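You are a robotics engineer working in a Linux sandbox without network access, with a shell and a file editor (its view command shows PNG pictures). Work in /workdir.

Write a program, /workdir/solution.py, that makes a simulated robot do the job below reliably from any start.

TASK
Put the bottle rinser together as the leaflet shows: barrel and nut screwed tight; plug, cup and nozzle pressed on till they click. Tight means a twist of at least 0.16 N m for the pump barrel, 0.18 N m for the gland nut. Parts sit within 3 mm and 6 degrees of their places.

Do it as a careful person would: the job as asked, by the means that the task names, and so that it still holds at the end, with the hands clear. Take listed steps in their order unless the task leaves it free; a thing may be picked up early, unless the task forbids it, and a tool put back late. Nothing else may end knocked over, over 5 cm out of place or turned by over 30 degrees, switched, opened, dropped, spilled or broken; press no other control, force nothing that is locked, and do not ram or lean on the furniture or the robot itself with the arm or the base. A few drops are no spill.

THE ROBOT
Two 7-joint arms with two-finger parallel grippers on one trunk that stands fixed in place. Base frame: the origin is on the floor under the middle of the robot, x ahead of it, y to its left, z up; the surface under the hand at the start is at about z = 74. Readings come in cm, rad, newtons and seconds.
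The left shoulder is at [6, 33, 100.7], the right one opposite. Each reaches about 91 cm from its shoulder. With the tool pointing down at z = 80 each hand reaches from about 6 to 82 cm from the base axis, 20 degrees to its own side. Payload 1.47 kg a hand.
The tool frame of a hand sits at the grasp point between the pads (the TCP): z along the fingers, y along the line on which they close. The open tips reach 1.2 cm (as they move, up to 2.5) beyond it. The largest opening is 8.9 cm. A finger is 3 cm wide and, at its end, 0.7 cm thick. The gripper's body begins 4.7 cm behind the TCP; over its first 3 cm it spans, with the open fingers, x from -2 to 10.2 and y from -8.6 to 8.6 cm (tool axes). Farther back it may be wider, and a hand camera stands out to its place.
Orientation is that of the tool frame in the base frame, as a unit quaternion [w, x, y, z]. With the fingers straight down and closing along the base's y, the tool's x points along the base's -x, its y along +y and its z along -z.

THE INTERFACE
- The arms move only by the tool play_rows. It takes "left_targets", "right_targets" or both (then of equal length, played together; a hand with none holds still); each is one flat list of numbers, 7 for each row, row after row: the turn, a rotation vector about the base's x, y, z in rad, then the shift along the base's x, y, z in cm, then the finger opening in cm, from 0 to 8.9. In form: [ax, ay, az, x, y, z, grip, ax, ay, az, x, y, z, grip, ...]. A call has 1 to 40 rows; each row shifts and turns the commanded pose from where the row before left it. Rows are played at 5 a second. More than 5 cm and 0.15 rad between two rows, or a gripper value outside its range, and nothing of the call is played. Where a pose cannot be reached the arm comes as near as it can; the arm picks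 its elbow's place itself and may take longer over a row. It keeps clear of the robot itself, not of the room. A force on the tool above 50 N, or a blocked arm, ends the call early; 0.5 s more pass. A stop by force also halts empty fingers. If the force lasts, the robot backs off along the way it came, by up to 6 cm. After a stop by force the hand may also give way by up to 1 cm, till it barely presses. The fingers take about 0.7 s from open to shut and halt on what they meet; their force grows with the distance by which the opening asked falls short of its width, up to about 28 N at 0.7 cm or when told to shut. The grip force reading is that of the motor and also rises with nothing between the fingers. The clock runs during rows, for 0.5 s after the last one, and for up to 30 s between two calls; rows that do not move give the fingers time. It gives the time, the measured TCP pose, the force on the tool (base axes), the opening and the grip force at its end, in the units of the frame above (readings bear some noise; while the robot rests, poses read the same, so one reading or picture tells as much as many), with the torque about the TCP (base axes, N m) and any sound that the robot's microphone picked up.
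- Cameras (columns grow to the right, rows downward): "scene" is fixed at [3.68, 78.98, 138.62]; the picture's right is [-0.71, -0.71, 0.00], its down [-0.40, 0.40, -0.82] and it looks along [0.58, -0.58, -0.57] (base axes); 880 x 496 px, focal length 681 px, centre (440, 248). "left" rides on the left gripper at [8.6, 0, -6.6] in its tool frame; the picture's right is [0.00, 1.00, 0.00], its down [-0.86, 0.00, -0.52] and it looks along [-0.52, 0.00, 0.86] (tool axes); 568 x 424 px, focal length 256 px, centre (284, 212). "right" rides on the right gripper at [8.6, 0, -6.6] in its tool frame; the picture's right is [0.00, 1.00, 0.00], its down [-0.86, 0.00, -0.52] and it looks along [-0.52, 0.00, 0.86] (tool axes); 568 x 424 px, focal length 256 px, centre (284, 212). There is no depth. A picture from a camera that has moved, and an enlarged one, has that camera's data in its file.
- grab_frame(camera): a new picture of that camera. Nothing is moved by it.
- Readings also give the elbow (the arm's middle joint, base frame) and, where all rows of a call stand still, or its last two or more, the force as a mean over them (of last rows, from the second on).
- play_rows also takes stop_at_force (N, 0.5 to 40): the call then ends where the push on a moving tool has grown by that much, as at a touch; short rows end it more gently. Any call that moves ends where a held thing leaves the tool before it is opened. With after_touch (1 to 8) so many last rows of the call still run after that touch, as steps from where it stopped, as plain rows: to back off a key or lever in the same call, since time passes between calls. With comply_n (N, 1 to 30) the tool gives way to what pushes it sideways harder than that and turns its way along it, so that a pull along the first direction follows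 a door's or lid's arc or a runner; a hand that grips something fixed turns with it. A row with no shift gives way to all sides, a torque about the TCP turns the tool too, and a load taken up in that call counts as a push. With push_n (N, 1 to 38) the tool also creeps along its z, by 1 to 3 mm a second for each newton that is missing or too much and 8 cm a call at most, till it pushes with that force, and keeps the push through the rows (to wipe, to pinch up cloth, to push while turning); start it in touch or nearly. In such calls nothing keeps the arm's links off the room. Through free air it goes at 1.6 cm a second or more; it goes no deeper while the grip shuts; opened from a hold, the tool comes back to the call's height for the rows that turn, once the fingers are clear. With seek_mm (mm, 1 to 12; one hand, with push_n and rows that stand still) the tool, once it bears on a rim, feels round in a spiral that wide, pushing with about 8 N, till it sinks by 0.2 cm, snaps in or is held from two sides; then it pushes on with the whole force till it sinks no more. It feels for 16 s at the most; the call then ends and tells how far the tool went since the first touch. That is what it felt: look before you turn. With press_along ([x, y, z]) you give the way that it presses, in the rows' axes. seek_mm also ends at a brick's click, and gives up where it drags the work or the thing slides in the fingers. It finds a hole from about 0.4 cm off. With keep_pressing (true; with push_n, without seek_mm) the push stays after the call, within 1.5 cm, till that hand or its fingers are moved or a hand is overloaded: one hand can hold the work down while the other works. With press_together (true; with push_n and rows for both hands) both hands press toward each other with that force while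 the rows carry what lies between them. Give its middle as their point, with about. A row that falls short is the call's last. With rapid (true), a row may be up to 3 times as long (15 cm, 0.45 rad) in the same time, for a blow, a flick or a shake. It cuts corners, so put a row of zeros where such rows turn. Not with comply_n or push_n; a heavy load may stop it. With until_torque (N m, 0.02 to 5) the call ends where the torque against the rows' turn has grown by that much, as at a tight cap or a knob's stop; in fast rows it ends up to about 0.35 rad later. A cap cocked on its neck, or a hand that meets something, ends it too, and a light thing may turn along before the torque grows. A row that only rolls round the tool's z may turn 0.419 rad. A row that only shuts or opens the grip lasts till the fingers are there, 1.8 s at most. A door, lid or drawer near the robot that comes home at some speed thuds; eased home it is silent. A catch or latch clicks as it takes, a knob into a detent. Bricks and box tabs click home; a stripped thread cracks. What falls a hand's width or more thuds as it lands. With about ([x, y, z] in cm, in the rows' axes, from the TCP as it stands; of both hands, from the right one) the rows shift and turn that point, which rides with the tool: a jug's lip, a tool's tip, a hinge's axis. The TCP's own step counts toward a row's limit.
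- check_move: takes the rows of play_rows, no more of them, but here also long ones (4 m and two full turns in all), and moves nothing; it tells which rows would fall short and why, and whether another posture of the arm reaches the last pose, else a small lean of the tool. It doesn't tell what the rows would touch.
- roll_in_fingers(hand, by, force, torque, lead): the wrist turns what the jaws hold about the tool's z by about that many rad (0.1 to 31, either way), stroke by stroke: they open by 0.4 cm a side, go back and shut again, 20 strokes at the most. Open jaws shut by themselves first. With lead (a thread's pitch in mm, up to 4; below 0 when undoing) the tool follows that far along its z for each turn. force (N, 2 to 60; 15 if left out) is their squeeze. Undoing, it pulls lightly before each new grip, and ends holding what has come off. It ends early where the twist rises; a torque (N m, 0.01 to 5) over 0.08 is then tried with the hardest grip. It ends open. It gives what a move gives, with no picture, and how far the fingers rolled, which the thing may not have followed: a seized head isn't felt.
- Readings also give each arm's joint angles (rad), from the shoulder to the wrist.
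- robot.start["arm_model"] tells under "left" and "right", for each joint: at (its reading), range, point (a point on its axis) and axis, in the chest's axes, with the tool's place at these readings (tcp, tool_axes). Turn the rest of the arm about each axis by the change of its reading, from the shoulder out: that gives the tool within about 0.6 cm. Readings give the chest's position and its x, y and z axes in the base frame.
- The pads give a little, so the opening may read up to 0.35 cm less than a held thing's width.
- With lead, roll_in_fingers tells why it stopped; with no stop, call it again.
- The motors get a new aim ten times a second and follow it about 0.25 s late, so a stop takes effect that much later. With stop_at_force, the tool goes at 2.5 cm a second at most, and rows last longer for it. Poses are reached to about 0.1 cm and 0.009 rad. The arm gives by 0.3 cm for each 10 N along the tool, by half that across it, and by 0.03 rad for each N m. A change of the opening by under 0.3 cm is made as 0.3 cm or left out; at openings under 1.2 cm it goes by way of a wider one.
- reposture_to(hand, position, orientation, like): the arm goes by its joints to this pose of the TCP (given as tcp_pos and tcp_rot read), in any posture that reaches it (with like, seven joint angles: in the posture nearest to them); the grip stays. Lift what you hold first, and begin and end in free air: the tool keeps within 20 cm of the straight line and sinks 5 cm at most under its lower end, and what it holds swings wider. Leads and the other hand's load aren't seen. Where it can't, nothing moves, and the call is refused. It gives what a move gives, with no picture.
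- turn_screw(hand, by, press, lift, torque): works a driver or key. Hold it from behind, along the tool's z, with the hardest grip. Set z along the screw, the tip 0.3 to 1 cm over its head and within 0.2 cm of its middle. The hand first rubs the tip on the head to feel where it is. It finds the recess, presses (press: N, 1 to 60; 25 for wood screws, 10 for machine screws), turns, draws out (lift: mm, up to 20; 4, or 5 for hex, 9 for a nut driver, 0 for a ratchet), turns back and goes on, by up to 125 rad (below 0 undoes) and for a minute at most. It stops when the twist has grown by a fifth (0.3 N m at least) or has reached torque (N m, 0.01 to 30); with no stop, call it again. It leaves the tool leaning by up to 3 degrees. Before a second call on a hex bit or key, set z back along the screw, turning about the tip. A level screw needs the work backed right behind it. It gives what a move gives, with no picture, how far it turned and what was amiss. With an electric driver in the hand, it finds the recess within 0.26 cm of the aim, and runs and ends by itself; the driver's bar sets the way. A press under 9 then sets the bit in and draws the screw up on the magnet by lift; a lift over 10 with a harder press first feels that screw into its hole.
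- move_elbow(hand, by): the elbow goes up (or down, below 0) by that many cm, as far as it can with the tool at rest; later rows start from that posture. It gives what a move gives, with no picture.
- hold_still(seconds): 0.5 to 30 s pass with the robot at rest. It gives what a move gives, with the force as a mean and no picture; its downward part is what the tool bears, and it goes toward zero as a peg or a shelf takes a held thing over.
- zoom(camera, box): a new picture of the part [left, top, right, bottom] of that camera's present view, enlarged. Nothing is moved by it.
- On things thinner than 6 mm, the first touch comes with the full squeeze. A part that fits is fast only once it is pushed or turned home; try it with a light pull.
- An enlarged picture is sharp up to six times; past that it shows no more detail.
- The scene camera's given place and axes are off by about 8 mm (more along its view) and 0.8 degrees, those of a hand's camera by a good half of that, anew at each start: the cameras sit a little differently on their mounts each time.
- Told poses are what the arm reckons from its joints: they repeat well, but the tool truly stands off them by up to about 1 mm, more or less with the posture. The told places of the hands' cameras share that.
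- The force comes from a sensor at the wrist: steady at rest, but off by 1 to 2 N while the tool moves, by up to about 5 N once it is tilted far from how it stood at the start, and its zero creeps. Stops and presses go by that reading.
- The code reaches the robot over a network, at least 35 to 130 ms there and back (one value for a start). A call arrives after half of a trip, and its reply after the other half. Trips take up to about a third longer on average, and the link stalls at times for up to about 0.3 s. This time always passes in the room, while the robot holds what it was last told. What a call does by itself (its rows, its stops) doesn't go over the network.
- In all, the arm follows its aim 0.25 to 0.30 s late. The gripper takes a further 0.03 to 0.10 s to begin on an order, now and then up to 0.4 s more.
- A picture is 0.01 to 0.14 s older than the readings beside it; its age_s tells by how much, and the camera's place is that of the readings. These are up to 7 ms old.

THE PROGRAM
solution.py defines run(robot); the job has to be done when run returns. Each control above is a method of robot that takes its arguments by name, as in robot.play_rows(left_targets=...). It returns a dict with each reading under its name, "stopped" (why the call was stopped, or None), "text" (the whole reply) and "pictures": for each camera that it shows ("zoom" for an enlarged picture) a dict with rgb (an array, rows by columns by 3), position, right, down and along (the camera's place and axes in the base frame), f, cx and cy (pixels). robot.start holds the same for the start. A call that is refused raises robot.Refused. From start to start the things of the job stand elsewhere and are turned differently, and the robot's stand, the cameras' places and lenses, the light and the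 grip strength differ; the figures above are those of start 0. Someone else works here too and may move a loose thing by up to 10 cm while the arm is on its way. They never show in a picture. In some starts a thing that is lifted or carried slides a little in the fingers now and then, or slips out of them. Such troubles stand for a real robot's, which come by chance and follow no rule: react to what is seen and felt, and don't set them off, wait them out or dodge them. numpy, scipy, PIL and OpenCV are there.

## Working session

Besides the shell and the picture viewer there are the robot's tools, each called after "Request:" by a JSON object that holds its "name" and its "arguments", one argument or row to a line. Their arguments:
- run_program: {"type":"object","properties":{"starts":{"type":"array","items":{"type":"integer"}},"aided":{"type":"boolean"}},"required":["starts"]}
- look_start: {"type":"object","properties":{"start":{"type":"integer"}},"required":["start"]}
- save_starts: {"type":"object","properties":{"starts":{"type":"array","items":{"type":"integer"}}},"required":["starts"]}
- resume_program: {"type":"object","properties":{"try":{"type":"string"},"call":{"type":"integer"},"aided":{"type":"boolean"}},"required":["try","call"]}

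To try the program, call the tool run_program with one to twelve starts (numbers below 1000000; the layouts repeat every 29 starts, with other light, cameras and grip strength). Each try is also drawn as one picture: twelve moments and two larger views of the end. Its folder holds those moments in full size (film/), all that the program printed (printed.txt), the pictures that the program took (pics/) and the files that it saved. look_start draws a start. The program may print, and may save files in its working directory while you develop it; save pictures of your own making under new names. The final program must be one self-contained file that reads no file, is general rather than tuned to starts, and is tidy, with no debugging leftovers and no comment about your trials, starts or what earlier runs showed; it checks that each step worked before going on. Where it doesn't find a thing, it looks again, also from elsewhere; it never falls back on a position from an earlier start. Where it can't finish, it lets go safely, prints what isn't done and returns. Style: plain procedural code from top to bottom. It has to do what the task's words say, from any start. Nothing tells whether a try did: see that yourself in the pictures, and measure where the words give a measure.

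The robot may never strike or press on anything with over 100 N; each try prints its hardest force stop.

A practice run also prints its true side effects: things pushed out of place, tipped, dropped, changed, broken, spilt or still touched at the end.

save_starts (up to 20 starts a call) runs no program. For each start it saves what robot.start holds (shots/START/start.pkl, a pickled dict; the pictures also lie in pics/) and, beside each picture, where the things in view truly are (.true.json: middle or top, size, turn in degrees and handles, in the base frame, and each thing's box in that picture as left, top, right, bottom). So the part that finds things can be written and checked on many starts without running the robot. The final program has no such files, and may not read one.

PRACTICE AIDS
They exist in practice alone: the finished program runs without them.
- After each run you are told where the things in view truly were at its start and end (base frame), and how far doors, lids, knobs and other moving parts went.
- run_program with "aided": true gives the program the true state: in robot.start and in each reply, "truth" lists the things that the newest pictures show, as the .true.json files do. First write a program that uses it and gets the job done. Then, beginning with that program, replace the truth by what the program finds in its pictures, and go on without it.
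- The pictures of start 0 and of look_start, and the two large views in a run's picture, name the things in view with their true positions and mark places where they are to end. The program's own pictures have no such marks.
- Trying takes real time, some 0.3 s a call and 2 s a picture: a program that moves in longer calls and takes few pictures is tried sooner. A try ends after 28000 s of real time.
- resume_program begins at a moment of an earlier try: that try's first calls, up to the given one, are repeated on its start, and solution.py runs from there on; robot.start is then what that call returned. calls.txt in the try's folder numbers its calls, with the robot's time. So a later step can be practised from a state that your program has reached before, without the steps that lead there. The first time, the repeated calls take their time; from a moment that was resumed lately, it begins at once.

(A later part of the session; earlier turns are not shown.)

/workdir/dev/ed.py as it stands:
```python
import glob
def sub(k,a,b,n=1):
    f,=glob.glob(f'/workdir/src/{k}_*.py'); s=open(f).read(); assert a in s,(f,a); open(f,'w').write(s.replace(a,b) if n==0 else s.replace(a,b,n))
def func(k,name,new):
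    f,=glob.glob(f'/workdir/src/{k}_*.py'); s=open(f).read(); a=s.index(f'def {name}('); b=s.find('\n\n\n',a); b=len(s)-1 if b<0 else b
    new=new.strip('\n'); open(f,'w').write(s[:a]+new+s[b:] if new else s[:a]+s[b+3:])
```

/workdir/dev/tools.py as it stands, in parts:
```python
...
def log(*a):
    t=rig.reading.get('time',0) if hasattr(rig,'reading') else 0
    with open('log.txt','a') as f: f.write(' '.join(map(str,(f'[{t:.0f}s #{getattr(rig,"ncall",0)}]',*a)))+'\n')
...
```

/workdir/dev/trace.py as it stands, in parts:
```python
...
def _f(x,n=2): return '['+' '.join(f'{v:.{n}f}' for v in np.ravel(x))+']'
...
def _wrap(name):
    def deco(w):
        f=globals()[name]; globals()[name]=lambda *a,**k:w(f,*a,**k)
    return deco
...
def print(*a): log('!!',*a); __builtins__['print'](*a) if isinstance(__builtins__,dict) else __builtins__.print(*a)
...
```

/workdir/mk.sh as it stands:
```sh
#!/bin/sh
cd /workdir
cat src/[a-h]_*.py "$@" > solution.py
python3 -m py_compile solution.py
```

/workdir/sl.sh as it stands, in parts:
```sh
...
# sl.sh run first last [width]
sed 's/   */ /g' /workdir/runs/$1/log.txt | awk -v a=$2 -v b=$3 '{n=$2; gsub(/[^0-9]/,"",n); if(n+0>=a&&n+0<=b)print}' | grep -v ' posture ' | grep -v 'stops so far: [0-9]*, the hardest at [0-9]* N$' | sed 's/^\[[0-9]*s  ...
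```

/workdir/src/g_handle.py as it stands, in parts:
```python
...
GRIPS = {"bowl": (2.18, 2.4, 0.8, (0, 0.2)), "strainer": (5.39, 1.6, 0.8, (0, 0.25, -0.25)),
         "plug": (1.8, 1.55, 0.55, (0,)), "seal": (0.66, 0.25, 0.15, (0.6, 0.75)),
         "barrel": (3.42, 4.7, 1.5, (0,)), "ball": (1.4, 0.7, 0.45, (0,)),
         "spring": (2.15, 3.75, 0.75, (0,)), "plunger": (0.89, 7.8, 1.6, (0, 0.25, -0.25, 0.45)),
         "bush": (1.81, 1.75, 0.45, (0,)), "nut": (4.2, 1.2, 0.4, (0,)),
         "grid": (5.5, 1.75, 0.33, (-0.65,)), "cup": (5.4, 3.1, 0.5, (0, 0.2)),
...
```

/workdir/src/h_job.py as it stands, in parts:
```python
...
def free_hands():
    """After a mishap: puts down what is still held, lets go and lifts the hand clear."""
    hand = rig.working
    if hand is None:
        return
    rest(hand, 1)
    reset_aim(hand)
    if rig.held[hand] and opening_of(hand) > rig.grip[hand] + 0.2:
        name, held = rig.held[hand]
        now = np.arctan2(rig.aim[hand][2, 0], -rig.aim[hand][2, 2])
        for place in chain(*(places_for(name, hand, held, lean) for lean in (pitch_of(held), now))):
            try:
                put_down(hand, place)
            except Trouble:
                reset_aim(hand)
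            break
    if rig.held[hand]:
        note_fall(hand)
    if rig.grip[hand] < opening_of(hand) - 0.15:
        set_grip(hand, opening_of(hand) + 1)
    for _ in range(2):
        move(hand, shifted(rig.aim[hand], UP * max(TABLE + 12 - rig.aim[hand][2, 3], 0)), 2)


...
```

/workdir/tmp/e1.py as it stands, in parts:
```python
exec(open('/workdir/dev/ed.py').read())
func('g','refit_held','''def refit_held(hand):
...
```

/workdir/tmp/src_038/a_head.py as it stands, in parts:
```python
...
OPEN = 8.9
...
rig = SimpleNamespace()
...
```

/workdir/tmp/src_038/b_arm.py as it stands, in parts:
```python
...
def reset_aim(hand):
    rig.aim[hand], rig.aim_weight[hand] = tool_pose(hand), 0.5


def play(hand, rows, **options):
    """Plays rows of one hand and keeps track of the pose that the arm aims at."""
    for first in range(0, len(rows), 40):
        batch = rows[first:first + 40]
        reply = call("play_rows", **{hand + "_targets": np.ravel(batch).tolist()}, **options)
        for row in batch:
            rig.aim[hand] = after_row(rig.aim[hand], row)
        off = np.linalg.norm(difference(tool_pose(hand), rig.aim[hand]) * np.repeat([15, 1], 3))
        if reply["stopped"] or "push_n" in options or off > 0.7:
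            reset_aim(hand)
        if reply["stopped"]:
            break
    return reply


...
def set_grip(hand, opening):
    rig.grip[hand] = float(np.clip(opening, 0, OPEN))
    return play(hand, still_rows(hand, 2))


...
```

```bash
cd /workdir && for p in bush grid cup nozzle; do echo $p; grep -h "inspect $p" runs/03[78]_*/log.txt | sed 's/.*inspect [a-z]* //; s/ true.*//' | tr '\n' ';' | cut -c1-1000; echo; done
```

```text
bush
[0.02 0.05 8.87] t0.8 [0.53 0.72];[0.02 -0.01 8.90] t0.4 [0.60 0.55];[0.00 -0.02 8.82] t0.2 [0.61 0.67];[0.07 0.08 8.95] t0.6 [0.50 0.55];[-0.00 0.04 8.91] t0.6 [0.56 0.56];[-0.01 0.09 8.88] t0.6 [0.53 0.50];[0.06 -0.05 8.90] t0.6 [0.59 0.56];[0.02 0.06 8.93] t0.8 [0.63 0.63];[0.06 -0.06 8.87] t0.3 [0.52 0.53];[0.05 0.03 8.87] t0.7 [0.58 0.56];[-0.00 0.04 8.79] t0.6 [0.69 0.50];[0.03 0.04 8.86] t0.8 [0.43 0.54];[-0.01 0.06 8.85] t0.3 [0.49 0.56];[-0.02 0.03 8.89] t0.5 [0.49 0.47];[0.01 -0.01 8.92] t0.8 [0.62 0.60];[0.07 0.04 8.86] t0.5 [0.49 0.54];

grid
[0.03 0.01 5.42] t0.3 [0.90 0.88];[0.02 -0.02 5.48] t0.2 [0.88 0.87];[0.06 0.00 5.38] t0.2 [0.87 0.89];[0.00 -0.00 5.30] t0.0 [0.87 0.86];[0.03 -0.01 5.49] t0.1 [0.82 0.79];[0.04 0.12 5.36] t0.1 [0.89 0.88];[0.01 -0.01 5.35] t0.4 [0.81 0.81];[0.01 0.00 5.34] t0.1 [0.84 0.86];[0.01 0.15 5.42] t0.1 [0.88 0.83];[0.01 -0.03 5.47] t0.2 [0.87 0.89];[0.04 0.03 5.35] t0.1 [0.86 0.88];[-0.11 0.16 5.39] t0.0 [0.85 0.84];[-0.00 -0.02 5.42] t0.1 [0.83 0.83];[0.02 -0.01 5.35] t0.2 [0.87 0.87];[-0.00 -0.03 5.43] t0.2 [0.84 0.84];[0.01 -0.02 5.41] t0.1 [0.89 0.88];

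cup
[0.10 0.01 12.44] t0.8 [0.80 0.77];[-0.01 -0.05 12.32] t0.6 [0.81 0.74];[-0.06 0.03 12.36] t0.0 [0.86 0.86];[-0.04 0.13 12.42] t0.5 [0.80 0.78];[-0.00 0.00 12.47] t1.0 [0.69 0.75];[0.01 0.00 12.44] t0.3 [0.83 0.81];[-0.01 0.07 12.34] t0.4 [0.82 0.81];[0.06 0.03 12.39] t0.7 [0.75 0.77];[0.13 -0.18 12.55] t3.1 [0.48 0.25];[-0.12 -0.02 12.52] t0.7 [0.82 0.78];[0.04 -0.04 12.42] t0.3 [0.80 0.73];[0.20 -0.16 12.43] t0.4 [0.74 0.70];[0.38 0.04 12.30] t5.4 [0.37 0.32];[0.07 0.02 12.39] t0.4 [0.69 0.75];[0.13 0.05 12.39] t0.4 [0.77 0.75];[0.13 0.10 12.42] t0.2 [0.73 0.70];[0.06 0.07 12.39] t0.6 [0.83 0.78];[-0.03 -0.01 12.37] t0.6 [0.77 0.80];

nozzle
[0.04 0.02 16.06] t1.7 [0.76 0.72];[-0.01 -0.00 16.03] t2.4 [0.65 0.64];[-0.04 0.01 16.06] t2.9 [0.73 0.72];[-0.10 0.10 16.22] t1.3 [0.69 0.39];[-0.07 -0.08 16.22] t6.2 [0.59 0.64];[-0.08 -0.05 16.15] t0.8 [0.66 0.60];None [0.29 0.28];[0.01 -0.00 16.04] t1.9 [0.59 0.54];[0.04 0.06 16.06] t1.3 [0.62 0.65];[-0.01 0.03 16.08] t0.9 [0.69 0.69];[-0.14 -0.27 16.15] t2.0 [0.55 0.52];[-0.10 -0.22 16.03] t0.3 [0.59 0.57];[0.01 0.04 16.23] t1.9 [0.70 0.60];[-0.01 0.03 16.03] t1.9 [0.66 0.60];[0.03 0.01 16.09] t1.5 [0.50 0.56];None [0.32 0.25];None [0.27 0.24];[0.06 0.01 16.06] t2.2 [0.63 0.57];[0.03 0.02 16.07] t2.1 [0.58 0.59];[-0.01 0.03 16.03] t2.1 [0.67 0.69];[-0.04 -0.02 16.07] t2.0 [0.62 0.63];
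```

```bash
cd /workdir && grep -H -E ' fell |left the tool;' runs/03[4-8]_*/log.txt | grep -E 'fell' | sed 's/runs.//; s/.log.txt//; s/   */ /g' | cut -c1-100; echo; grep -H -E 'held .* moved' runs/03[78]_*/log.txt | python3 -c "
import sys,re
for l in sys.stdin:
    m=re.search(r'runs/(\S+)/log.txt:\[\d+s #(\d+)\] +held (\w+) gap (\S+) \S+ moved \[(.*?)\] (\S+)deg',l)
    v=list(map(float,m[5].split()))
    if max(map(abs,v))>0.2 or abs(float(m[6]))>2: print(m[1],m[2],m[3],m[4],v,m[6])
"
```

```text
037_start1:[1332s #873] fell nozzle [39.97 -19.97 76.53] t0.5 loose
037_start10:[479s #338] fell barrel [37.02 -19.99 76.47] t0.1 loose
037_start11:[124s #72] fell bowl [70.87 19.14 76.50] t0.0 loose
037_start11:[705s #473] fell spring [63.59 -9.82 77.47] t0.0 loose
037_start12:[256s #149] fell strainer [37.75 16.90 83.70] t7.9 loose
037_start3:[126s #75] fell bowl [64.73 12.34 83.04] t0.0 loose
037_start4:[529s #357] fell barrel [37.02 -19.96 76.55] t0.1 loose
037_start7:[470s #324] fell barrel [40.04 19.88 76.47] t0.4 loose
037_start9:[374s #245] fell seal [40.16 -19.85 76.50] t0.2 loose
038_start14:[381s #245] fell seal [64.82 34.95 83.70] t0.1 loose
038_start14:[501s #324] fell seal [37.89 3.89 83.71] t9.6 loose
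038_start14:[673s #451] fell barrel [40.01 19.98 77.05] t0.6 loose
038_start14:[870s #594] fell barrel [39.92 19.99 76.89] t0.3 loose
038_start14:[1027s #709] fell barrel [39.96 19.98 76.87] t0.3 loose
038_start14:[1082s #745] fell barrel [39.92 19.94 76.88] t0.6 loose
038_start3:[366s #241] fell seal [46.46 29.10 83.50] t17.7 loose

037_start11 204 plug 1.8 [0.0, -0.01, 0.01] 2.6
037_start11 490 spring 2.03 [0.0, 0.0, 0.26] -0.0
037_start12 574 spring 2.16 [0.0, -0.0, 0.71] -0.0
037_start4 449 barrel 3.36 [0.01, -0.02, 0.03] -7.4
037_start4 577 barrel 3.36 [-0.06, -0.02, 0.43] 0.0
037_start4 854 nut 4.04 [-0.0, -0.0, 0.49] 0.0
037_start4 1069 nozzle 1.68 [-0.1, 0.0, -0.01] -9.1
037_start5 192 plug 1.78 [-0.01, 0.0, -0.0] 2.6
037_start7 585 spring 2.08 [-0.0, 0.0, 1.17] 0.0
037_start8 474 spring 2.16 [-0.25, -0.0, 0.18] -0.0
037_start9 188 plug 1.76 [-0.01, 0.0, 0.0] 2.3
038_start13 195 plug 1.81 [0.0, -0.01, 0.01] 2.6
038_start13 245 seal 0.6 [0.14, 0.0, -0.24] 0.0
038_start14 269 seal 0.59 [0.1, -0.01, -0.27] 0.0
038_start14 426 barrel 3.29 [0.01, -0.02, 1.25] -0.0
038_start15 536 spring 2.16 [0.0, 0.0, 0.45] -0.0
038_start16 190 plug 1.75 [0.01, 0.0, 0.02] 2.4
038_start16 549 spring 2.15 [0.0, -0.0, 0.46] -0.0
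038_start16 553 spring 2.15 [-0.0, 0.0, -0.27] -0.0
038_start17 188 plug 1.77 [0.0, 0.01, 0.01] 2.1
038_start18 244 seal 0.65 [0.14, -0.01, -0.26] 0.0
038_start6 246 seal 0.6 [0.07, -0.0, -0.35] 0.0
038_start9 192 plug 1.76 [-0.02, 0.01, -0.02] 2.5
```

```bash
cd /workdir && cat > tmp/e2.py <<'E'
exec(open('/workdir/dev/ed.py').read())
sub('h','''            except Trouble:
                reset_aim(hand)''','''            except (Trouble, rig.robot.Refused):
                reset_aim(hand)''')
E
python3 tmp/e2.py; cat >> dev/trace.py <<'E'
@_wrap('has_caught')
def _(f,h,n): _AG.clear(); r=f(h,n); log('  caught',n,r,_f([s for s,_ in _AG]),_f([a[1][2,3] for _,a in _AG])); return r
E
cat > dev/inject.py <<'E'

# ======================== development: lets parts fall on purpose, to test the recovery
_INJ=SimpleNamespace(parts=None,armed=False,rng=None)
@_wrap('hover')
def _(f,hand,n):
    if _INJ.parts is None:
        _INJ.rng=np.random.default_rng(int(abs(rig.mount['left']).sum()*1e6+rig.bowl[0,3]*1e4))
        _INJ.parts=set(globals().get('DROPS') or _INJ.rng.choice(['plug','barrel','ball','spring','plunger','bush','nut','grid','cup','nozzle'],4,replace=False).tolist()); log('  INJECT',_INJ.parts)
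    _INJ.armed=n in _INJ.parts
    try: f(hand,n)
    finally: _INJ.armed=False
@_wrap('play')
def _(f,hand,rows,**o):
    if not(_INJ.armed and len(rows)>4 and np.linalg.norm(np.sum(rows,axis=0)[3:5])>3): return f(hand,rows,**o)
    n=rig.held[hand][0]; _INJ.armed=False; _INJ.parts.discard(n); k=int(_INJ.rng.integers(0,len(rows)-2)); g=rig.grip[hand]
    f(hand,[r if i<k else np.r_[r[:6],min(GRIPS[n][0]+1.6,OPEN)] for i,r in enumerate(rows[:k+3])]); r=set_grip(hand,g)
    log('  INJECT drop',n,k,'of',len(rows)); rig.reading['stopped']='injected'; return {**r,'stopped':'injected'}
E
./mk.sh dev/tools.py dev/trace.py dev/inject.py && mkdir -p tmp/src_039 && cp src/*.py tmp/src_039/
```

```text
(no output)
```

Request:
{"name": "run_program", "arguments": {
  "starts": [29,30,31,32,33,36,37,39,40,43],
  "aided": true
}}

```text
start 29: the program ran to its end; ended at 756 s after 463 calls; force stops 0; side effects: none; picture: runs/039_start29/film.png
truly, at the start (base frame, cm): rinser bowl middle [59.6, 23.6, 77.0], turned -3.0 degrees; strainer ring middle [51.6, 49.2, 76.2], turned -166.0 degrees; seal ring middle [49.5, 39.2, 75.2], turned 151.0 degrees; valve ball middle [50.3, -6.5, 75.7], turned 16.0 degrees; spring middle [50.8, 1.6, 77.2], turned 90.0 degrees; plunger middle [72.9, -3.1, 79.7], turned 92.0 degrees; guide bush middle [50.4, 6.7, 76.1], turned 131.0 degrees; drip grid middle [66.2, 48.6, 76.2], turned 96.0 degrees; drain plug middle [49.4, -12.5, 76.2], turned 104.0 degrees; pump barrel middle [66.8, 9.0, 78.7], turned -173.0 degrees; gland nut middle [65.2, -18.5, 74.8], turned -101.0 degrees; bottle cup middle [75.4, -15.1, 76.8], turned -84.0 degrees; spray nozzle middle [59.9, -20.1, 75.3], turned -49.0 degrees; grid board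 middle [61.7, 48.1, 74.8], turned -84.0 degrees; pump board middle [62.9, -3.6, 75.2], turned -88.0 degrees
truly, at the end (base frame, cm): rinser bowl middle [34.9, 0.9, 77.0], turned -4.0 degrees; strainer ring middle [34.8, 0.9, 76.0], turned 110.0 degrees; seal ring middle [35.0, 0.8, 75.6], turned 135.0 degrees; valve ball middle [50.3, -6.5, 75.7], turned 16.0 degrees; spring middle [50.8, 1.6, 77.2], turned 90.0 degrees; plunger middle [72.9, -3.1, 79.7], turned 92.0 degrees; guide bush middle [50.4, 6.7, 76.1], turned 131.0 degrees; drip grid middle [66.2, 48.6, 76.2], turned 96.0 degrees; drain plug middle [39.8, -1.4, 76.0], turned -159.0 degrees; pump barrel middle [38.3, 4.5, 76.5], turned -136.0 degrees; gland nut middle [65.2, -18.5, 74.8], turned -101.0 degrees; bottle cup middle [75.4, -15.1, 76.8], turned -84.0 degrees; spray nozzle middle [59.9, -20.1, 75.3], turned -49.0 degrees; muslin middle [35.0, -48.3, 75.9], its own corners [[25.5, -52.3, 74.1], [29.8, -45.0, 74.1], [40.3, -45.8, 74.1], [34.4, -55.4, 74.2]], 23% lying open; blue glass cloth middle [52.6, -50.7, 76.0], its own corners [[52.3, -51.0, 74.1], [57.0, -39.0, 75.8], [57.8, -43.5, 77.1], [42.7, -56.3, 74.1]], 22% lying open; grid board middle [61.7, 48.1, 74.8], turned -84.0 degrees
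the right hand was stopped: injected
the left hand was stopped: injected
the barrel is not on its thread
the fingers can't get at the barrel
the fingers can't get at the barrel
the fingers can't get at the barrel
the fingers can't get at the barrel
the fingers can't get at the barrel
the fingers can't get at the barrel
the fingers can't get at the barrel
the fingers can't get at the barrel
Not fitted: barrel, ball, spring, plunger, bush, nut, grid, cup, nozzle

start 30: the program ran to its end; ended at 3155 s after 2365 calls; force stops 0; side effects: none; picture: runs/039_start30/film.png
truly, at the start (base frame, cm): rinser bowl middle [68.4, 14.3, 77.0], turned -89.0 degrees; strainer ring middle [45.8, 46.2, 75.2], turned -173.0 degrees; seal ring middle [50.6, 35.6, 75.2], turned -99.0 degrees; valve ball middle [65.7, -5.9, 75.7], turned 95.0 degrees; spring middle [58.0, -13.6, 77.2], turned 60.0 degrees; plunger middle [73.5, -9.0, 79.7], turned 90.0 degrees; guide bush middle [60.1, -18.8, 76.1], turned 101.0 degrees; drip grid middle [64.0, 51.4, 76.2], turned -17.0 degrees; drain plug middle [59.4, -9.0, 76.2], turned 40.0 degrees; pump barrel middle [72.0, -2.8, 78.7], turned 148.0 degrees; gland nut middle [62.0, -25.3, 74.8], turned -148.0 degrees; bottle cup middle [72.8, -20.2, 76.8], turned -95.0 degrees; spray nozzle middle [57.9, -2.2, 76.3], turned -18.0 degrees; pump board middle [63.5, -9.0, 75.2], turned -90.0 degrees; grid board middle [64.0, 41.5, 74.8], turned -90.0 degrees; muslin middle [35.0, -53.3, 75.9], its own corners [[25.5, -57.3, 74.1], [29.8, -50.0, 74.1], [40.3, -50.8, 74.1], [34.4, -60.4, 74.2]], 23% lying open
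truly, at the end (base frame, cm): rinser bowl middle [34.4, 7.8, 77.0], turned -100.0 degrees; strainer ring middle [34.3, 7.8, 76.0], turned 100.0 degrees; seal ring middle [34.3, 7.9, 75.6], turned -114.0 degrees; valve ball middle [34.4, 7.9, 77.5], turned -173.0 degrees; spring middle [34.4, 7.8, 79.4], turned 82.0 degrees; plunger middle [34.4, 7.8, 86.4], turned 146.0 degrees; guide bush middle [34.3, 7.8, 83.9], turned -177.0 degrees; drip grid middle [64.0, 51.4, 76.2], turned -17.0 degrees; drain plug middle [31.6, 3.2, 76.0], turned 80.0 degrees; pump barrel middle [34.4, 7.8, 79.7], turned 79.0 degrees; gland nut middle [40.1, -20.1, 74.8], turned 65.0 degrees; bottle cup middle [72.8, -20.2, 76.8], turned -95.0 degrees; spray nozzle middle [59.7, -2.7, 75.9], turned -104.0 degrees; muslin middle [35.0, -53.3, 75.9], its own corners [[25.5, -57.3, 74.1], [29.8, -50.0, 74.1], [40.3, -50.8, 74.1], [34.4, -60.4, 74.2]], 23% lying open; blue glass cloth middle [52.6, -55.7, 76.0], its own corners [[52.3, -56.0, 74.1], [57.0, -44.0, 75.8], [57.8, -48.5, 77.1], [42.7, -61.3, 74.1]], 22% lying open; grid board middle [64.0, 41.5, 74.8], turned -90.0 degrees
the right hand was stopped: injected
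the right hand was stopped: injected
the right hand was stopped: injected
the nut won't go in
the nut won't go in
the nut won't go in
the nut won't go in
the nut won't go in
the nut won't go in
the nut won't go in
the nut won't go in
the nut won't go in
Not fitted: nut, grid, cup, nozzle

start 31: the program ran to its end; ended at 1013 s after 718 calls; force stops 0; side effects: none; picture: runs/039_start31/film.png
truly, at the start (base frame, cm): rinser bowl middle [64.0, 6.6, 77.0], turned -2.0 degrees; strainer ring middle [42.9, 37.5, 75.7], turned -111.0 degrees; seal ring middle [51.3, 28.1, 75.2], turned 173.0 degrees; valve ball middle [56.5, -10.7, 75.7], turned 95.0 degrees; spring middle [61.1, -21.4, 77.2], turned -90.0 degrees; plunger middle [73.5, -19.0, 79.7], turned 90.0 degrees; guide bush middle [53.1, -36.0, 75.1], turned 170.0 degrees; drip grid middle [63.9, 29.1, 76.2], turned 87.0 degrees; drain plug middle [46.9, -16.6, 74.9], turned 108.0 degrees; pump barrel middle [69.4, -8.3, 78.7], turned 121.0 degrees; gland nut middle [54.0, -27.9, 75.9], turned 92.0 degrees; bottle cup middle [67.4, -27.2, 76.8], turned -91.0 degrees; spray nozzle middle [65.2, -35.5, 75.3], turned 155.0 degrees; pump board middle [63.5, -19.0, 75.2], turned -90.0 degrees
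truly, at the end (base frame, cm): rinser bowl middle [36.7, 0.6, 77.0], turned -17.0 degrees; strainer ring middle [36.6, 0.7, 76.0], turned 178.0 degrees; seal ring middle [36.8, 0.7, 75.6], turned 148.0 degrees; valve ball middle [36.7, 0.7, 77.5], turned 170.0 degrees; spring middle [36.7, 0.6, 79.4], turned -54.0 degrees; plunger middle [42.0, 0.7, 75.7], turned 0.0 degrees; guide bush middle [53.1, -36.0, 75.1], turned 170.0 degrees; drip grid middle [63.9, 29.1, 76.2], turned 87.0 degrees; drain plug middle [40.9, -2.7, 76.0], turned -64.0 degrees; pump barrel middle [36.7, 0.6, 79.7], turned 142.0 degrees; gland nut middle [54.0, -27.9, 75.9], turned 92.0 degrees; bottle cup middle [67.4, -27.2, 76.8], turned -91.0 degrees; spray nozzle middle [65.2, -35.5, 75.3], turned 155.0 degrees; muslin middle [35.0, -63.3, 75.9], its own corners [[25.5, -67.3, 74.1], [29.8, -60.0, 74.1], [40.3, -60.8, 74.1], [34.4, -70.4, 74.2]], 23% lying open; blue glass cloth middle [52.6, -65.7, 76.0], its own corners [[52.3, -66.0, 74.1], [57.0, -54.0, 75.8], [57.8, -58.5, 77.1], [42.7, -71.3, 74.1]], 22% lying open; grid board middle [59.4, 29.3, 74.8], turned -93.0 degrees
it found no way there; nothing moved
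the right hand was stopped: injected
the plunger doesn't sit right
the fingers can't get at the plunger
the fingers can't get at the plunger
the fingers can't get at the plunger
the fingers can't get at the plunger
the fingers can't get at the plunger
the fingers can't get at the plunger
the fingers can't get at the plunger
the fingers can't get at the plunger
Not fitted: plunger, bush, nut, grid, cup, nozzle

start 32: the program ran to its end; ended at 1594 s after 1069 calls; force stops 0; side effects: none; picture: runs/039_start32/film.png
truly, at the start (base frame, cm): rinser bowl middle [64.7, 12.3, 77.0], turned 89.0 degrees; strainer ring middle [48.8, 38.3, 76.0], turned -164.0 degrees; seal ring middle [55.9, 48.3, 74.9], turned 104.0 degrees; valve ball middle [64.8, -17.1, 75.7], turned -144.0 degrees; spring middle [50.9, -30.2, 76.2], turned 72.0 degrees; plunger middle [73.5, -14.0, 79.7], turned 90.0 degrees; guide bush middle [64.1, -3.4, 76.1], turned 110.0 degrees; drip grid middle [68.5, 36.5, 76.2], turned 90.0 degrees; drain plug middle [56.3, -4.6, 76.2], turned -129.0 degrees; pump barrel middle [81.0, 2.9, 75.7], turned -2.0 degrees; gland nut middle [58.3, -27.4, 75.5], turned 18.0 degrees; bottle cup middle [80.8, -22.3, 75.8], turned 143.0 degrees; spray nozzle middle [53.5, -10.7, 76.3], turned 50.0 degrees; pump board middle [63.5, -14.0, 75.2], turned -90.0 degrees; grid board middle [64.0, 36.5, 74.8], turned -90.0 degrees
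truly, at the end (base frame, cm): rinser bowl middle [34.7, 3.3, 77.0], turned 65.0 degrees; strainer ring middle [34.7, 3.4, 76.0], turned 111.0 degrees; seal ring middle [34.6, 3.3, 75.6], turned 64.0 degrees; valve ball middle [34.8, 3.3, 77.5], turned -114.0 degrees; spring middle [34.8, 3.4, 79.4], turned 134.0 degrees; plunger middle [73.5, -14.0, 79.7], turned 90.0 degrees; guide bush middle [64.1, -3.4, 76.1], turned 110.0 degrees; drip grid middle [68.5, 36.5, 76.2], turned 90.0 degrees; drain plug middle [38.7, 7.0, 76.0], turned 136.0 degrees; pump barrel middle [34.7, 3.3, 79.7], turned -27.0 degrees; gland nut middle [58.3, -27.4, 75.5], turned 18.0 degrees; bottle cup middle [80.8, -22.3, 75.8], turned 143.0 degrees; spray nozzle middle [53.5, -10.7, 76.3], turned 50.0 degrees; muslin middle [35.0, -58.3, 75.9], its own corners [[25.5, -62.3, 74.1], [29.8, -55.0, 74.1], [40.3, -55.8, 74.1], [34.4, -65.4, 74.2]], 23% lying open; blue glass cloth middle [52.6, -60.7, 76.0], its own corners [[52.3, -61.0, 74.1], [57.0, -49.0, 75.8], [57.8, -53.5, 77.1], [42.7, -66.3, 74.1]], 22% lying open; grid board middle [64.0, 36.5, 74.8], turned -90.0 degrees
the left hand was stopped: injected
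the spring is not in the barrel
the fingers can't get at the spring
the fingers can't get at the spring
the spring is nowhere to be seen
Not fitted: spring, plunger, bush, nut, grid, cup, nozzle

start 33: the program ran to its end; ended at 591 s after 374 calls; force stops 0; side effects: none; picture: runs/039_start33/film.png
truly, at the start (base frame, cm): rinser bowl middle [55.1, 4.2, 77.0], turned -93.0 degrees; strainer ring middle [48.4, 43.9, 75.7], turned 147.0 degrees; seal ring middle [50.5, 27.0, 75.2], turned -151.0 degrees; valve ball middle [50.1, -26.2, 75.7], turned -141.0 degrees; spring middle [50.6, -20.0, 77.2], turned 161.0 degrees; plunger middle [73.3, -19.8, 79.7], turned 91.0 degrees; guide bush middle [59.1, -8.9, 76.1], turned -23.0 degrees; drip grid middle [68.5, 31.5, 76.2], turned 90.0 degrees; drain plug middle [61.4, -15.0, 76.2], turned 11.0 degrees; pump barrel middle [76.1, -7.9, 78.7], turned -120.0 degrees; gland nut middle [56.9, -27.4, 75.8], turned -88.0 degrees; bottle cup middle [74.5, -30.8, 76.8], turned 54.0 degrees; spray nozzle middle [54.3, -16.2, 76.3], turned -96.0 degrees; pump board middle [63.3, -19.9, 75.2], turned -89.0 degrees; blue glass cloth middle [52.5, -65.7, 76.0], its own corners [[52.3, -66.0, 74.1], [56.9, -54.0, 75.8], [57.7, -58.5, 77.1], [42.7, -71.3, 74.1]], 22% lying open; grid board middle [64.0, 31.5, 74.8], turned -90.0 degrees
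truly, at the end (base frame, cm): rinser bowl middle [36.2, 1.5, 77.0], turned -92.0 degrees; strainer ring middle [36.2, 1.6, 76.0], turned 120.0 degrees; seal ring middle [50.5, 27.0, 75.2], turned -151.0 degrees; valve ball middle [50.1, -26.2, 75.7], turned -141.0 degrees; spring middle [50.6, -20.0, 77.2], turned 161.0 degrees; plunger middle [73.3, -19.8, 79.7], turned 91.0 degrees; guide bush middle [59.1, -8.9, 76.1], turned -23.0 degrees; drip grid middle [68.5, 31.5, 76.2], turned 90.0 degrees; drain plug middle [39.9, -20.0, 74.9], turned -150.0 degrees; pump barrel middle [76.1, -7.9, 78.7], turned -120.0 degrees; gland nut middle [56.9, -27.4, 75.8], turned -88.0 degrees; bottle cup middle [74.5, -30.8, 76.8], turned 54.0 degrees; spray nozzle middle [54.3, -16.2, 76.3], turned -96.0 degrees; muslin middle [35.0, -63.3, 75.9], its own corners [[25.5, -67.3, 74.1], [29.8, -60.0, 74.1], [40.3, -60.9, 74.1], [34.4, -70.4, 74.2]], 23% lying open; blue glass cloth middle [52.5, -65.7, 76.0], its own corners [[52.3, -66.0, 74.1], [56.9, -54.0, 75.8], [57.7, -58.5, 77.1], [42.7, -71.3, 74.1]], 22% lying open
the right hand was stopped: injected
the fingers met something on their way to the plug
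the fingers met something on their way to the plug
the fingers met something on their way to the plug
the fingers met something on their way to the plug
the fingers met something on their way to the plug
the fingers met something on their way to the plug
the fingers met something on their way to the plug
the fingers met something on their way to the plug
the fingers met something on their way to the plug
Not fitted: plug, seal, barrel, ball, spring, plunger, bush, nut, grid, cup, nozzle

start 36: the program ran to its end; ended at 1660 s after 1107 calls; force stops 0; side effects: none; picture: runs/039_start36/film.png
truly, at the start (base frame, cm): rinser bowl middle [66.4, 16.5, 77.0], turned -4.0 degrees; strainer ring middle [50.1, 39.9, 75.2], turned -14.0 degrees; seal ring middle [62.7, 30.6, 75.0], turned -153.0 degrees; valve ball middle [56.6, -1.4, 75.7], turned 18.0 degrees; spring middle [65.9, -25.0, 76.2], turned 17.0 degrees; plunger middle [78.5, -9.0, 79.7], turned 90.0 degrees; guide bush middle [53.4, -18.7, 75.5], turned 100.0 degrees; drip grid middle [69.6, 45.3, 76.2], turned -89.0 degrees; drain plug middle [61.8, -12.5, 76.2], turned 103.0 degrees; pump barrel middle [75.9, 0.1, 78.7], turned 169.0 degrees; gland nut middle [65.9, 0.1, 75.8], turned 79.0 degrees; bottle cup middle [76.4, -17.5, 76.8], turned -45.0 degrees; spray nozzle middle [63.4, -7.2, 76.3], turned 27.0 degrees; pump board middle [68.5, -9.0, 75.2], turned -90.0 degrees
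truly, at the end (base frame, cm): rinser bowl middle [36.2, -0.5, 77.0], turned -56.0 degrees; strainer ring middle [36.3, -0.5, 76.0], turned -138.0 degrees; seal ring middle [36.2, -0.4, 75.6], turned 156.0 degrees; valve ball middle [36.1, -0.6, 77.5], turned -67.0 degrees; spring middle [36.1, -0.6, 79.4], turned 7.0 degrees; plunger middle [36.2, -0.5, 86.4], turned 75.0 degrees; guide bush middle [36.2, -0.5, 83.9], turned 37.0 degrees; drip grid middle [36.1, -0.7, 80.7], turned 8.0 degrees; drain plug middle [37.3, -5.8, 76.1], turned -143.0 degrees; pump barrel middle [36.2, -0.5, 79.7], turned 158.0 degrees; gland nut middle [36.2, -0.5, 83.3], turned -29.0 degrees; bottle cup middle [36.2, -0.5, 88.3], turned -51.0 degrees; spray nozzle middle [36.2, -0.5, 91.4], turned 54.0 degrees; muslin middle [40.0, -53.3, 75.9], its own corners [[30.5, -57.3, 74.1], [34.8, -50.0, 74.1], [45.3, -50.8, 74.1], [39.4, -60.4, 74.2]], 23% lying open; blue glass cloth middle [57.6, -55.7, 76.0], its own corners [[57.3, -56.0, 74.1], [62.0, -44.0, 75.8], [62.8, -48.5, 77.1], [47.7, -61.3, 74.1]], 22% lying open
the right hand was stopped: injected
the left hand was stopped: injected
the left hand was stopped: injected
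the right hand was stopped: injected
The rinser is together.

start 37: the program ran to its end; ended at 1781 s after 1204 calls; force stops 0; side effects: none; picture: runs/039_start37/film.png
truly, at the start (base frame, cm): rinser bowl middle [69.0, 19.4, 77.0], turned 86.0 degrees; strainer ring middle [43.5, 51.3, 75.2], turned 67.0 degrees; seal ring middle [48.7, 43.3, 74.9], turned 100.0 degrees; valve ball middle [50.7, -10.4, 75.7], turned -87.0 degrees; spring middle [47.2, 6.2, 75.0], turned 94.0 degrees; plunger middle [73.5, -4.0, 79.7], turned 90.0 degrees; guide bush middle [53.0, -19.0, 75.1], turned -19.0 degrees; drip grid middle [64.1, 42.6, 76.2], turned 87.0 degrees; drain plug middle [59.3, 6.7, 76.2], turned -4.0 degrees; pump barrel middle [68.9, 4.8, 78.7], turned 11.0 degrees; gland nut middle [57.5, 1.0, 75.8], turned -21.0 degrees; bottle cup middle [66.5, -14.2, 76.8], turned -57.0 degrees; spray nozzle middle [64.9, -4.6, 76.3], turned -6.0 degrees; blue glass cloth middle [52.6, -50.7, 76.0], its own corners [[52.3, -51.0, 74.1], [57.0, -39.0, 75.8], [57.8, -43.5, 77.1], [42.7, -56.3, 74.1]], 22% lying open; pump board middle [63.5, -4.0, 75.2], turned -90.0 degrees
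truly, at the end (base frame, cm): rinser bowl middle [35.5, -6.4, 77.0], turned 31.0 degrees; strainer ring middle [35.5, -6.3, 76.0], turned -64.0 degrees; seal ring middle [35.4, -6.3, 75.6], turned -29.0 degrees; valve ball middle [35.5, -6.5, 77.5], turned -96.0 degrees; spring middle [35.6, -6.4, 79.4], turned -4.0 degrees; plunger middle [35.5, -6.4, 86.4], turned 89.0 degrees; guide bush middle [35.5, -6.4, 83.9], turned 14.0 degrees; drip grid middle [35.5, -6.5, 80.7], turned 59.0 degrees; drain plug middle [40.8, -5.6, 76.1], turned -34.0 degrees; pump barrel middle [35.5, -6.4, 79.7], turned -44.0 degrees; gland nut middle [35.5, -6.4, 83.3], turned -49.0 degrees; bottle cup middle [35.5, -6.4, 88.3], turned 153.0 degrees; spray nozzle middle [35.5, -6.3, 91.5], turned 29.0 degrees; muslin middle [35.0, -48.3, 75.9], its own corners [[25.5, -52.3, 74.1], [29.8, -45.0, 74.1], [40.3, -45.8, 74.1], [34.4, -55.4, 74.2]], 23% lying open; blue glass cloth middle [52.6, -50.7, 76.0], its own corners [[52.3, -51.0, 74.1], [57.0, -39.0, 75.8], [57.8, -43.5, 77.1], [42.7, -56.3, 74.1]], 22% lying open; grid board middle [64.0, 46.5, 74.8], turned -90.0 degrees
the left hand was stopped: injected
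the right hand was stopped: injected
the plunger doesn't sit right
the right hand was stopped: injected
the bush is no longer where it was
the right hand was stopped: injected
The rinser is together.

start 39: the program ran to its end; ended at 852 s after 523 calls; force stops 0; side effects: none; picture: runs/039_start39/film.png
truly, at the start (base frame, cm): rinser bowl middle [62.5, 6.7, 77.0], turned 103.0 degrees; strainer ring middle [44.9, 36.3, 75.2], turned 151.0 degrees; seal ring middle [53.2, 26.5, 75.2], turned 90.0 degrees; valve ball middle [60.2, -35.5, 74.7], turned 160.0 degrees; spring middle [59.2, -9.4, 77.2], turned -67.0 degrees; plunger middle [73.5, -19.0, 79.7], turned 90.0 degrees; guide bush middle [58.7, -16.8, 76.1], turned -169.0 degrees; drip grid middle [68.5, 31.5, 76.2], turned 90.0 degrees; drain plug middle [52.7, -18.8, 76.3], turned -175.0 degrees; pump barrel middle [77.0, -8.4, 78.7], turned -175.0 degrees; gland nut middle [65.8, -32.2, 75.6], turned 129.0 degrees; bottle cup middle [77.2, -28.6, 76.8], turned -35.0 degrees; spray nozzle middle [62.4, -22.4, 76.3], turned -89.0 degrees; pump board middle [63.5, -19.0, 75.2], turned -90.0 degrees; blue glass cloth middle [52.5, -65.7, 76.0], its own corners [[52.3, -66.0, 74.1], [56.9, -54.0, 75.8], [57.7, -58.5, 77.1], [42.7, -71.3, 74.1]], 22% lying open; muslin middle [35.0, -63.3, 75.9], its own corners [[25.5, -67.3, 74.1], [29.8, -60.0, 74.1], [40.3, -60.9, 74.1], [34.4, -70.4, 74.2]], 23% lying open
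truly, at the end (base frame, cm): rinser bowl middle [36.0, 1.0, 77.0], turned 103.0 degrees; strainer ring middle [35.9, 0.9, 76.0], turned 98.0 degrees; seal ring middle [53.2, 26.5, 75.2], turned 90.0 degrees; valve ball middle [60.2, -35.5, 74.7], turned 160.0 degrees; spring middle [59.2, -9.4, 77.2], turned -67.0 degrees; plunger middle [73.5, -19.0, 79.7], turned 90.0 degrees; guide bush middle [58.7, -16.8, 76.1], turned -169.0 degrees; drip grid middle [68.5, 31.5, 76.2], turned 90.0 degrees; drain plug middle [41.6, -6.5, 75.2], turned -90.0 degrees; pump barrel middle [77.0, -8.4, 78.7], turned -175.0 degrees; gland nut middle [65.8, -32.2, 75.6], turned 129.0 degrees; bottle cup middle [77.2, -28.6, 76.8], turned -35.0 degrees; spray nozzle middle [62.4, -22.4, 76.3], turned -89.0 degrees; muslin middle [35.0, -63.3, 75.9], its own corners [[25.5, -67.3, 74.1], [29.8, -60.0, 74.1], [40.3, -60.9, 74.1], [34.4, -70.4, 74.2]], 23% lying open; blue glass cloth middle [52.5, -65.7, 76.0], its own corners [[52.3, -66.0, 74.1], [56.9, -54.0, 75.8], [57.7, -58.5, 77.1], [42.7, -71.3, 74.1]], 22% lying open
the right hand was stopped: injected
the fingers did not close on the plug
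the fingers can't get at the plug
the fingers can't get at the plug
the fingers can't get at the plug
the fingers can't get at the plug
the fingers can't get at the plug
the fingers can't get at the plug
the fingers can't get at the plug
the fingers can't get at the plug
Not fitted: plug, seal, barrel, ball, spring, plunger, bush, nut, grid, cup, nozzle

start 40: the program ran to its end; ended at 1674 s after 1177 calls; force stops 0; side effects: none; picture: runs/039_start40/film.png
truly, at the start (base frame, cm): rinser bowl middle [70.8, 19.0, 77.0], turned -86.0 degrees; strainer ring middle [53.4, 52.1, 76.1], turned 47.0 degrees; seal ring middle [64.4, 37.7, 75.2], turned 43.0 degrees; valve ball middle [57.2, -15.4, 75.7], turned -179.0 degrees; spring middle [63.6, -9.8, 77.2], turned 167.0 degrees; plunger middle [78.6, -9.2, 79.7], turned 89.0 degrees; guide bush middle [68.7, -4.8, 76.1], turned -5.0 degrees; drip grid middle [72.9, 52.9, 76.2], turned -171.0 degrees; drain plug middle [62.3, -2.4, 76.2], turned -168.0 degrees; pump barrel middle [62.7, 8.4, 75.7], turned -179.0 degrees; gland nut middle [55.9, -23.8, 74.8], turned 29.0 degrees; bottle cup middle [80.4, -3.1, 76.8], turned 169.0 degrees; spray nozzle middle [67.8, -20.2, 76.3], turned -93.0 degrees; pump board middle [68.6, -9.0, 75.2], turned -91.0 degrees
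truly, at the end (base frame, cm): rinser bowl middle [37.2, 0.6, 77.0], turned -127.0 degrees; strainer ring middle [37.3, 0.7, 76.0], turned -72.0 degrees; seal ring middle [37.2, 0.6, 75.6], turned 0.0 degrees; valve ball middle [37.3, 0.6, 77.5], turned -146.0 degrees; spring middle [37.2, 0.7, 79.4], turned 125.0 degrees; plunger middle [37.2, 0.6, 86.4], turned 86.0 degrees; guide bush middle [37.2, 0.6, 83.9], turned -8.0 degrees; drip grid middle [37.1, 0.6, 80.7], turned 32.0 degrees; drain plug middle [32.6, -2.2, 76.1], turned -88.0 degrees; pump barrel middle [37.2, 0.6, 79.7], turned -99.0 degrees; gland nut middle [37.2, 0.6, 83.3], turned 29.0 degrees; bottle cup middle [37.2, 0.6, 88.3], turned 133.0 degrees; spray nozzle middle [37.2, 0.7, 91.5], turned -62.0 degrees; muslin middle [40.0, -53.3, 75.9], its own corners [[30.5, -57.3, 74.1], [34.8, -50.0, 74.1], [45.3, -50.9, 74.1], [39.4, -60.4, 74.2]], 23% lying open; blue glass cloth middle [57.5, -55.7, 76.0], its own corners [[57.3, -56.0, 74.1], [61.9, -44.0, 75.8], [62.7, -48.5, 77.1], [47.7, -61.3, 74.1]], 22% lying open
the left hand was stopped: injected
the left hand was stopped: injected
the right hand was stopped: injected
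the right hand was stopped: injected
the cup is no longer where it was
The rinser is together.

start 43: the program ran to its end; ended at 1834 s after 1281 calls; force stops 0; side effects: none; picture: runs/039_start43/film.png
truly, at the start (base frame, cm): rinser bowl middle [65.8, 18.3, 77.0], turned 93.0 degrees; strainer ring middle [55.2, 53.9, 76.0], turned 38.0 degrees; seal ring middle [64.9, 35.0, 75.2], turned -63.0 degrees; valve ball middle [60.8, -18.1, 75.7], turned -52.0 degrees; spring middle [69.7, 2.2, 77.2], turned 5.0 degrees; plunger middle [78.5, -9.0, 79.7], turned 90.0 degrees; guide bush middle [60.2, -13.3, 76.1], turned -69.0 degrees; drip grid middle [75.8, 52.0, 76.2], turned -85.0 degrees; drain plug middle [64.7, -6.7, 76.2], turned -98.0 degrees; pump barrel middle [63.5, 3.3, 78.7], turned -61.0 degrees; gland nut middle [53.9, -15.3, 75.6], turned 103.0 degrees; bottle cup middle [75.5, 1.8, 76.8], turned -102.0 degrees; spray nozzle middle [62.9, -22.8, 75.3], turned 140.0 degrees; muslin middle [40.0, -53.3, 75.9], its own corners [[30.5, -57.3, 74.1], [34.8, -50.0, 74.1], [45.3, -50.8, 74.1], [39.4, -60.4, 74.2]], 23% lying open; pump board middle [68.5, -9.0, 75.2], turned -90.0 degrees
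truly, at the end (base frame, cm): rinser bowl middle [37.0, -0.3, 77.0], turned 20.0 degrees; strainer ring middle [37.1, -0.2, 76.0], turned -73.0 degrees; seal ring middle [37.0, -0.3, 75.6], turned -161.0 degrees; valve ball middle [37.1, -0.3, 77.5], turned -24.0 degrees; spring middle [37.1, -0.3, 79.4], turned 126.0 degrees; plunger middle [37.1, -0.3, 86.4], turned 18.0 degrees; guide bush middle [37.1, -0.3, 83.9], turned -96.0 degrees; drip grid middle [37.1, -0.3, 80.7], turned 120.0 degrees; drain plug middle [42.4, -0.4, 76.0], turned -116.0 degrees; pump barrel middle [37.0, -0.3, 79.7], turned -149.0 degrees; gland nut middle [37.0, -0.3, 83.3], turned 45.0 degrees; bottle cup middle [37.1, -0.3, 88.3], turned -132.0 degrees; spray nozzle middle [37.1, -0.2, 91.4], turned 120.0 degrees; muslin middle [40.0, -53.3, 75.9], its own corners [[30.5, -57.3, 74.1], [34.8, -50.0, 74.1], [45.3, -50.8, 74.1], [39.4, -60.4, 74.2]], 23% lying open; blue glass cloth middle [57.6, -55.7, 76.0], its own corners [[57.3, -56.0, 74.1], [62.0, -44.0, 75.8], [62.8, -48.5, 77.1], [47.7, -61.3, 74.1]], 22% lying open
the left hand was stopped: stopped in row 3 (left hand): the held thing left the tool; the commanded pose is now the measured one
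the right hand was stopped: injected
the left hand was stopped: injected
the spring is not in the barrel
the right hand was stopped: injected
the left hand was stopped: injected
The rinser is together.
```

```bash
cd /workdir; for s in 30 32 33; do echo "## $s"; grep -v -e posture -e reposture_to -e ' hover ' runs/039_start$s/log.txt | awk -v s=$s 'BEGIN{p=0} (s==30&&/== screw_on nut/)||(s==32&&/== drop_in spring/)||(s==33&&/== press_on plug/){p=1} p' | sed 's/   */ /g; s/^\[[0-9]*s /[/; s/stopped in row//; s/; the commanded pose.*//; s/play_rows//; s/agree.*//' | cut -c1-125 | head -$([ $s = 30 ] && echo 42 || echo 24); done
```

```text
## 30
[#729] == screw_on nut cpu 63
[#743] look nut [56.20 -29.48 74.06] t0.6 err[-0.01 0.01 0.05] tt0 scores [0.71]
[#743] take nut right pitch -0.00 lean 1 roll -0 clear 0.60 [0.00 0.00 3.17]
[#753] held nut gap 4.2 28.0 moved [-0.02 -0.00 -0.02] -0.0deg 
[#755]  right {} [44.59 -9.50 95.87] heard: thud
[#756] INJECT drop nut 5 of 18
[#756] !! the right hand was stopped: injected
[#757] fell nut [44.50 -9.51 92.66] t0.9 loose
[#771] look nut [44.16 -16.02 74.00] t0.0 err[-0.04 -0.02 -0.01] tt180 scores [0.68]
[#771] take nut right pitch -0.00 lean 0 roll 0 clear 0.60 [0.00 0.00 3.17]
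[#781] held nut gap 4.2 27.8 moved [0.00 0.00 0.00] 0.0deg 
[#785] held nut gap 4.2 28.5 moved [-0.00 -0.00 -0.00] 0.0deg 
[#787] guide nut [0.04 -0.06] [0.74 0.36 0.60 0.74 0.56 0.44]
[#794]  right {'stop_at_force': 3} [34.52 7.76 86.88]  4 (right hand): touch
[#798] caught nut False [0.70 0.38] [74.02 74.63]
[#798] enter nut [0. 0.] False [0.01 -0.00 10.71] t0.1 F [0.7 0.2 -0.2]
[#802] held nut gap 4.2 27.2 moved [0.00 0.00 0.00] 0.0deg 
[#804] guide nut [0.05 -0.07] [0.40 0.37 0.40 0.41 0.39 0.39]
[#811]  right {'stop_at_force': 3} [34.43 7.70 86.86]  4 (right hand): touch
[#815] caught nut False [0.72 0.39] [74.02 74.64]
[#815] enter nut [-0.075 0. ] False [-0.04 -0.07 10.73] t0.2 F [0.8 0.1 -0.2]
[#819] held nut gap 4.2 27.3 moved [-0.00 -0.00 -0.00] 0.0deg 
[#821] guide nut [0.02 -0.10] [0.75 0.36 0.48 0.75 0.75 0.43]
[#835] align 6 0.044
[#836]  right {'stop_at_force': 3} [34.44 7.90 86.87]  4 (right hand): touch
[#840] caught nut False [0.68 0.38] [74.00 74.60]
[#840] enter nut [ 0.078 -0.072] False [-0.01 0.09 10.68] t0.2 F [0.8 0.0 -0.0]
[#844] held nut gap 4.2 27.2 moved [-0.00 0.00 -0.00] 0.0deg 
[#846] guide nut [-0.00 -0.02] [0.74 0.30 0.50 0.70 0.49 0.29]
[#848]  right {'stop_at_force': 4} [34.54 7.65 88.19]  24 (right hand): touch
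[#852] caught nut False [0.68 0.38] [74.00 74.65]
[#852] enter nut [-0.011 0.129] False [0.10 -0.14 11.99] t0.3 F [1.0 0.1 -0.2]
[#856] held nut gap 4.2 27.5 moved [-0.00 -0.00 -0.00] 0.0deg 
[#858] guide nut [-0.01 -0.01] [0.72 0.30 0.42 0.54 0.50 0.35]
[#860]  right {'stop_at_force': 4} [34.23 7.79 88.18]  24 (right hand): touch
[#864] caught nut False [0.70 0.39] [74.01 74.67]
[#864] enter nut [-0.091 -0.119] False [-0.17 0.07 11.98] t0.1 F [0.8 0.1 -0.1]
[#868] held nut gap 4.2 27.8 moved [0.00 -0.00 0.00] 0.0deg 
[#870] guide nut [-0.01 -0.02] [0.74 0.32 0.46 0.60 0.73 0.47]
[#872]  right {'stop_at_force': 4} [34.63 7.82 88.20]  24 (right hand): touch
[#876] caught nut False [0.69 0.40] [74.02 74.70]
[#876] enter nut [0.165 0.029] False [0.14 0.04 12.01] t0.2 F [0.8 0.2 -0.2]
## 32
[#561] == drop_in spring cpu 67
[#567] look spring [50.99 -30.13 74.00] t0.0 err[0.09 0.07 0.05] tt0 scores [0.89]
[#567] take spring right pitch -0.00 lean 0 roll 0 clear 0.60 [0.00 0.00 5.50]
[#576] held spring gap 2.03 8.6 moved [0.00 -0.00 0.00] 0.0deg 
[#580] held spring gap 2.03 7.6 moved [0.00 -0.00 0.00] 0.0deg 
[#582] guide spring [-0.03 -0.04] [0.81 0.46 0.81 0.81 0.45 0.42]
[#596] align 6 0.012
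[#598] enter spring [0. 0.] True [-0.01 0.03 6.45] t0.1 F [-0.2 1.3 1.6]
[#604] bore spring False
[#604] !! the spring is not in the barrel
[#619] look spring None scores [0.30 0.28 0.18]
[#657] parts 8s grid[69 36] nut[58 -27] bush[64 -3] cup[81 -22] nozzle[54 -11] plunger[74 -14] spring[35 5]!3.7 missing []
[#669] look spring None scores [0.25 0.24 0.24]
[#681] look spring [32.73 4.11 75.26] t39.2 err[-0.94 1.58 -2.39] tt0 scores [0.40 0.31 0.08]
[#681] lift out spring [32.73 4.11 75.26] t39.2
[#681] !! the fingers can't get at the spring
[#696] look spring None scores [0.27 0.22 0.21]
[#734] parts 9s grid[68 36] bush[64 -3] nut[58 -27] plunger[73 -14] nozzle[53 -11] cup[80 -22] spring[72 37]!50.6 missing []
[#747] look spring None scores [0.07 0.07 0.06]
[#759] look spring None scores [0.09 0.08 0.08]
[#771] look spring None scores [0.30 0.26 0.24]
[#808] parts 8s grid[68 36] bush[64 -4] nut[58 -27] nozzle[53 -11] plunger[74 -14] cup[80 -22] spring[34 6]!3.3 missing []
[#820] look spring None scores [0.35 0.32 0.09]
[#826] look spring [35.66 5.08 75.45] t44.4 err[-0.70 1.86 -2.34] tt0 scores [0.33 0.33 0.31]
## 33
[#169] == press_on plug cpu 27
[#176] look plug [61.50 -14.94 75.00] t0.0 err[0.10 0.06 -0.02] tt0 scores [0.42 0.13 0.10]
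[#176] take plug right pitch -0.00 lean 0 roll 0 clear 0.60 [0.00 0.00 3.50]
[#186] held plug gap 1.78 27.6 moved [-0.04 0.01 -0.04] 0.0deg 
[#189] INJECT drop plug 4 of 10
[#189] !! the right hand was stopped: injected
[#190] fell plug [41.83 -7.03 83.00] t5.2 loose
[#204] look plug [38.74 -10.13 75.00] t91.6 err[0.08 0.07 0.07] tt90 scores [0.52 0.44 0.15]
[#204] take plug right pitch 1.60 lean 15 roll -15 clear 0.56 [-1.50 0.00 2.24]
[#215] held plug gap 1.78 27.8 moved [-0.04 0.01 -0.04] 0.0deg 
[#220] held plug gap 1.78 27.7 moved [-0.01 0.01 -0.01] 0.0deg 
[#222]  right {'stop_at_force': 2.5} [39.83 -19.71 77.05]  5 (right hand): touch
[#226] put down plug [40.57 -20.96 74.95] t91.3 low 74.00
[#232] look plug [40.60 -20.97 74.90] t90.0 err[0.12 0.06 -0.00] tt90 scores [0.50 0.44]
[#232] take plug right pitch -0.62 lean 54 roll 0 clear 0.40 [0.22 0.00 3.50]
[#237]  right {'stop_at_force': 6} [39.14 -18.32 78.48]  4 (right hand): touch
[#238] !! the fingers met something on their way to the plug
[#248] look plug [40.58 -20.99 74.90] t90.0 err[0.11 0.05 -0.00] tt90 scores [0.50]
[#248] take plug right pitch -0.62 lean 54 roll 0 clear 0.40 [0.22 0.00 3.50]
[#253]  right {'stop_at_force': 6} [39.18 -18.26 79.01]  3 (right hand): touch
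[#254] !! the fingers met something on their way to the plug
[#264] look plug [40.59 -20.97 74.90] t90.0 err[0.10 0.06 -0.00] tt90 scores [0.43]
[#264] take plug right pitch -0.62 lean 54 roll 0 clear 0.56 [0.14 0.00 3.67]
[#270]  right {'stop_at_force': 6} [39.04 -18.24 78.86]  3 (right hand): touch
```

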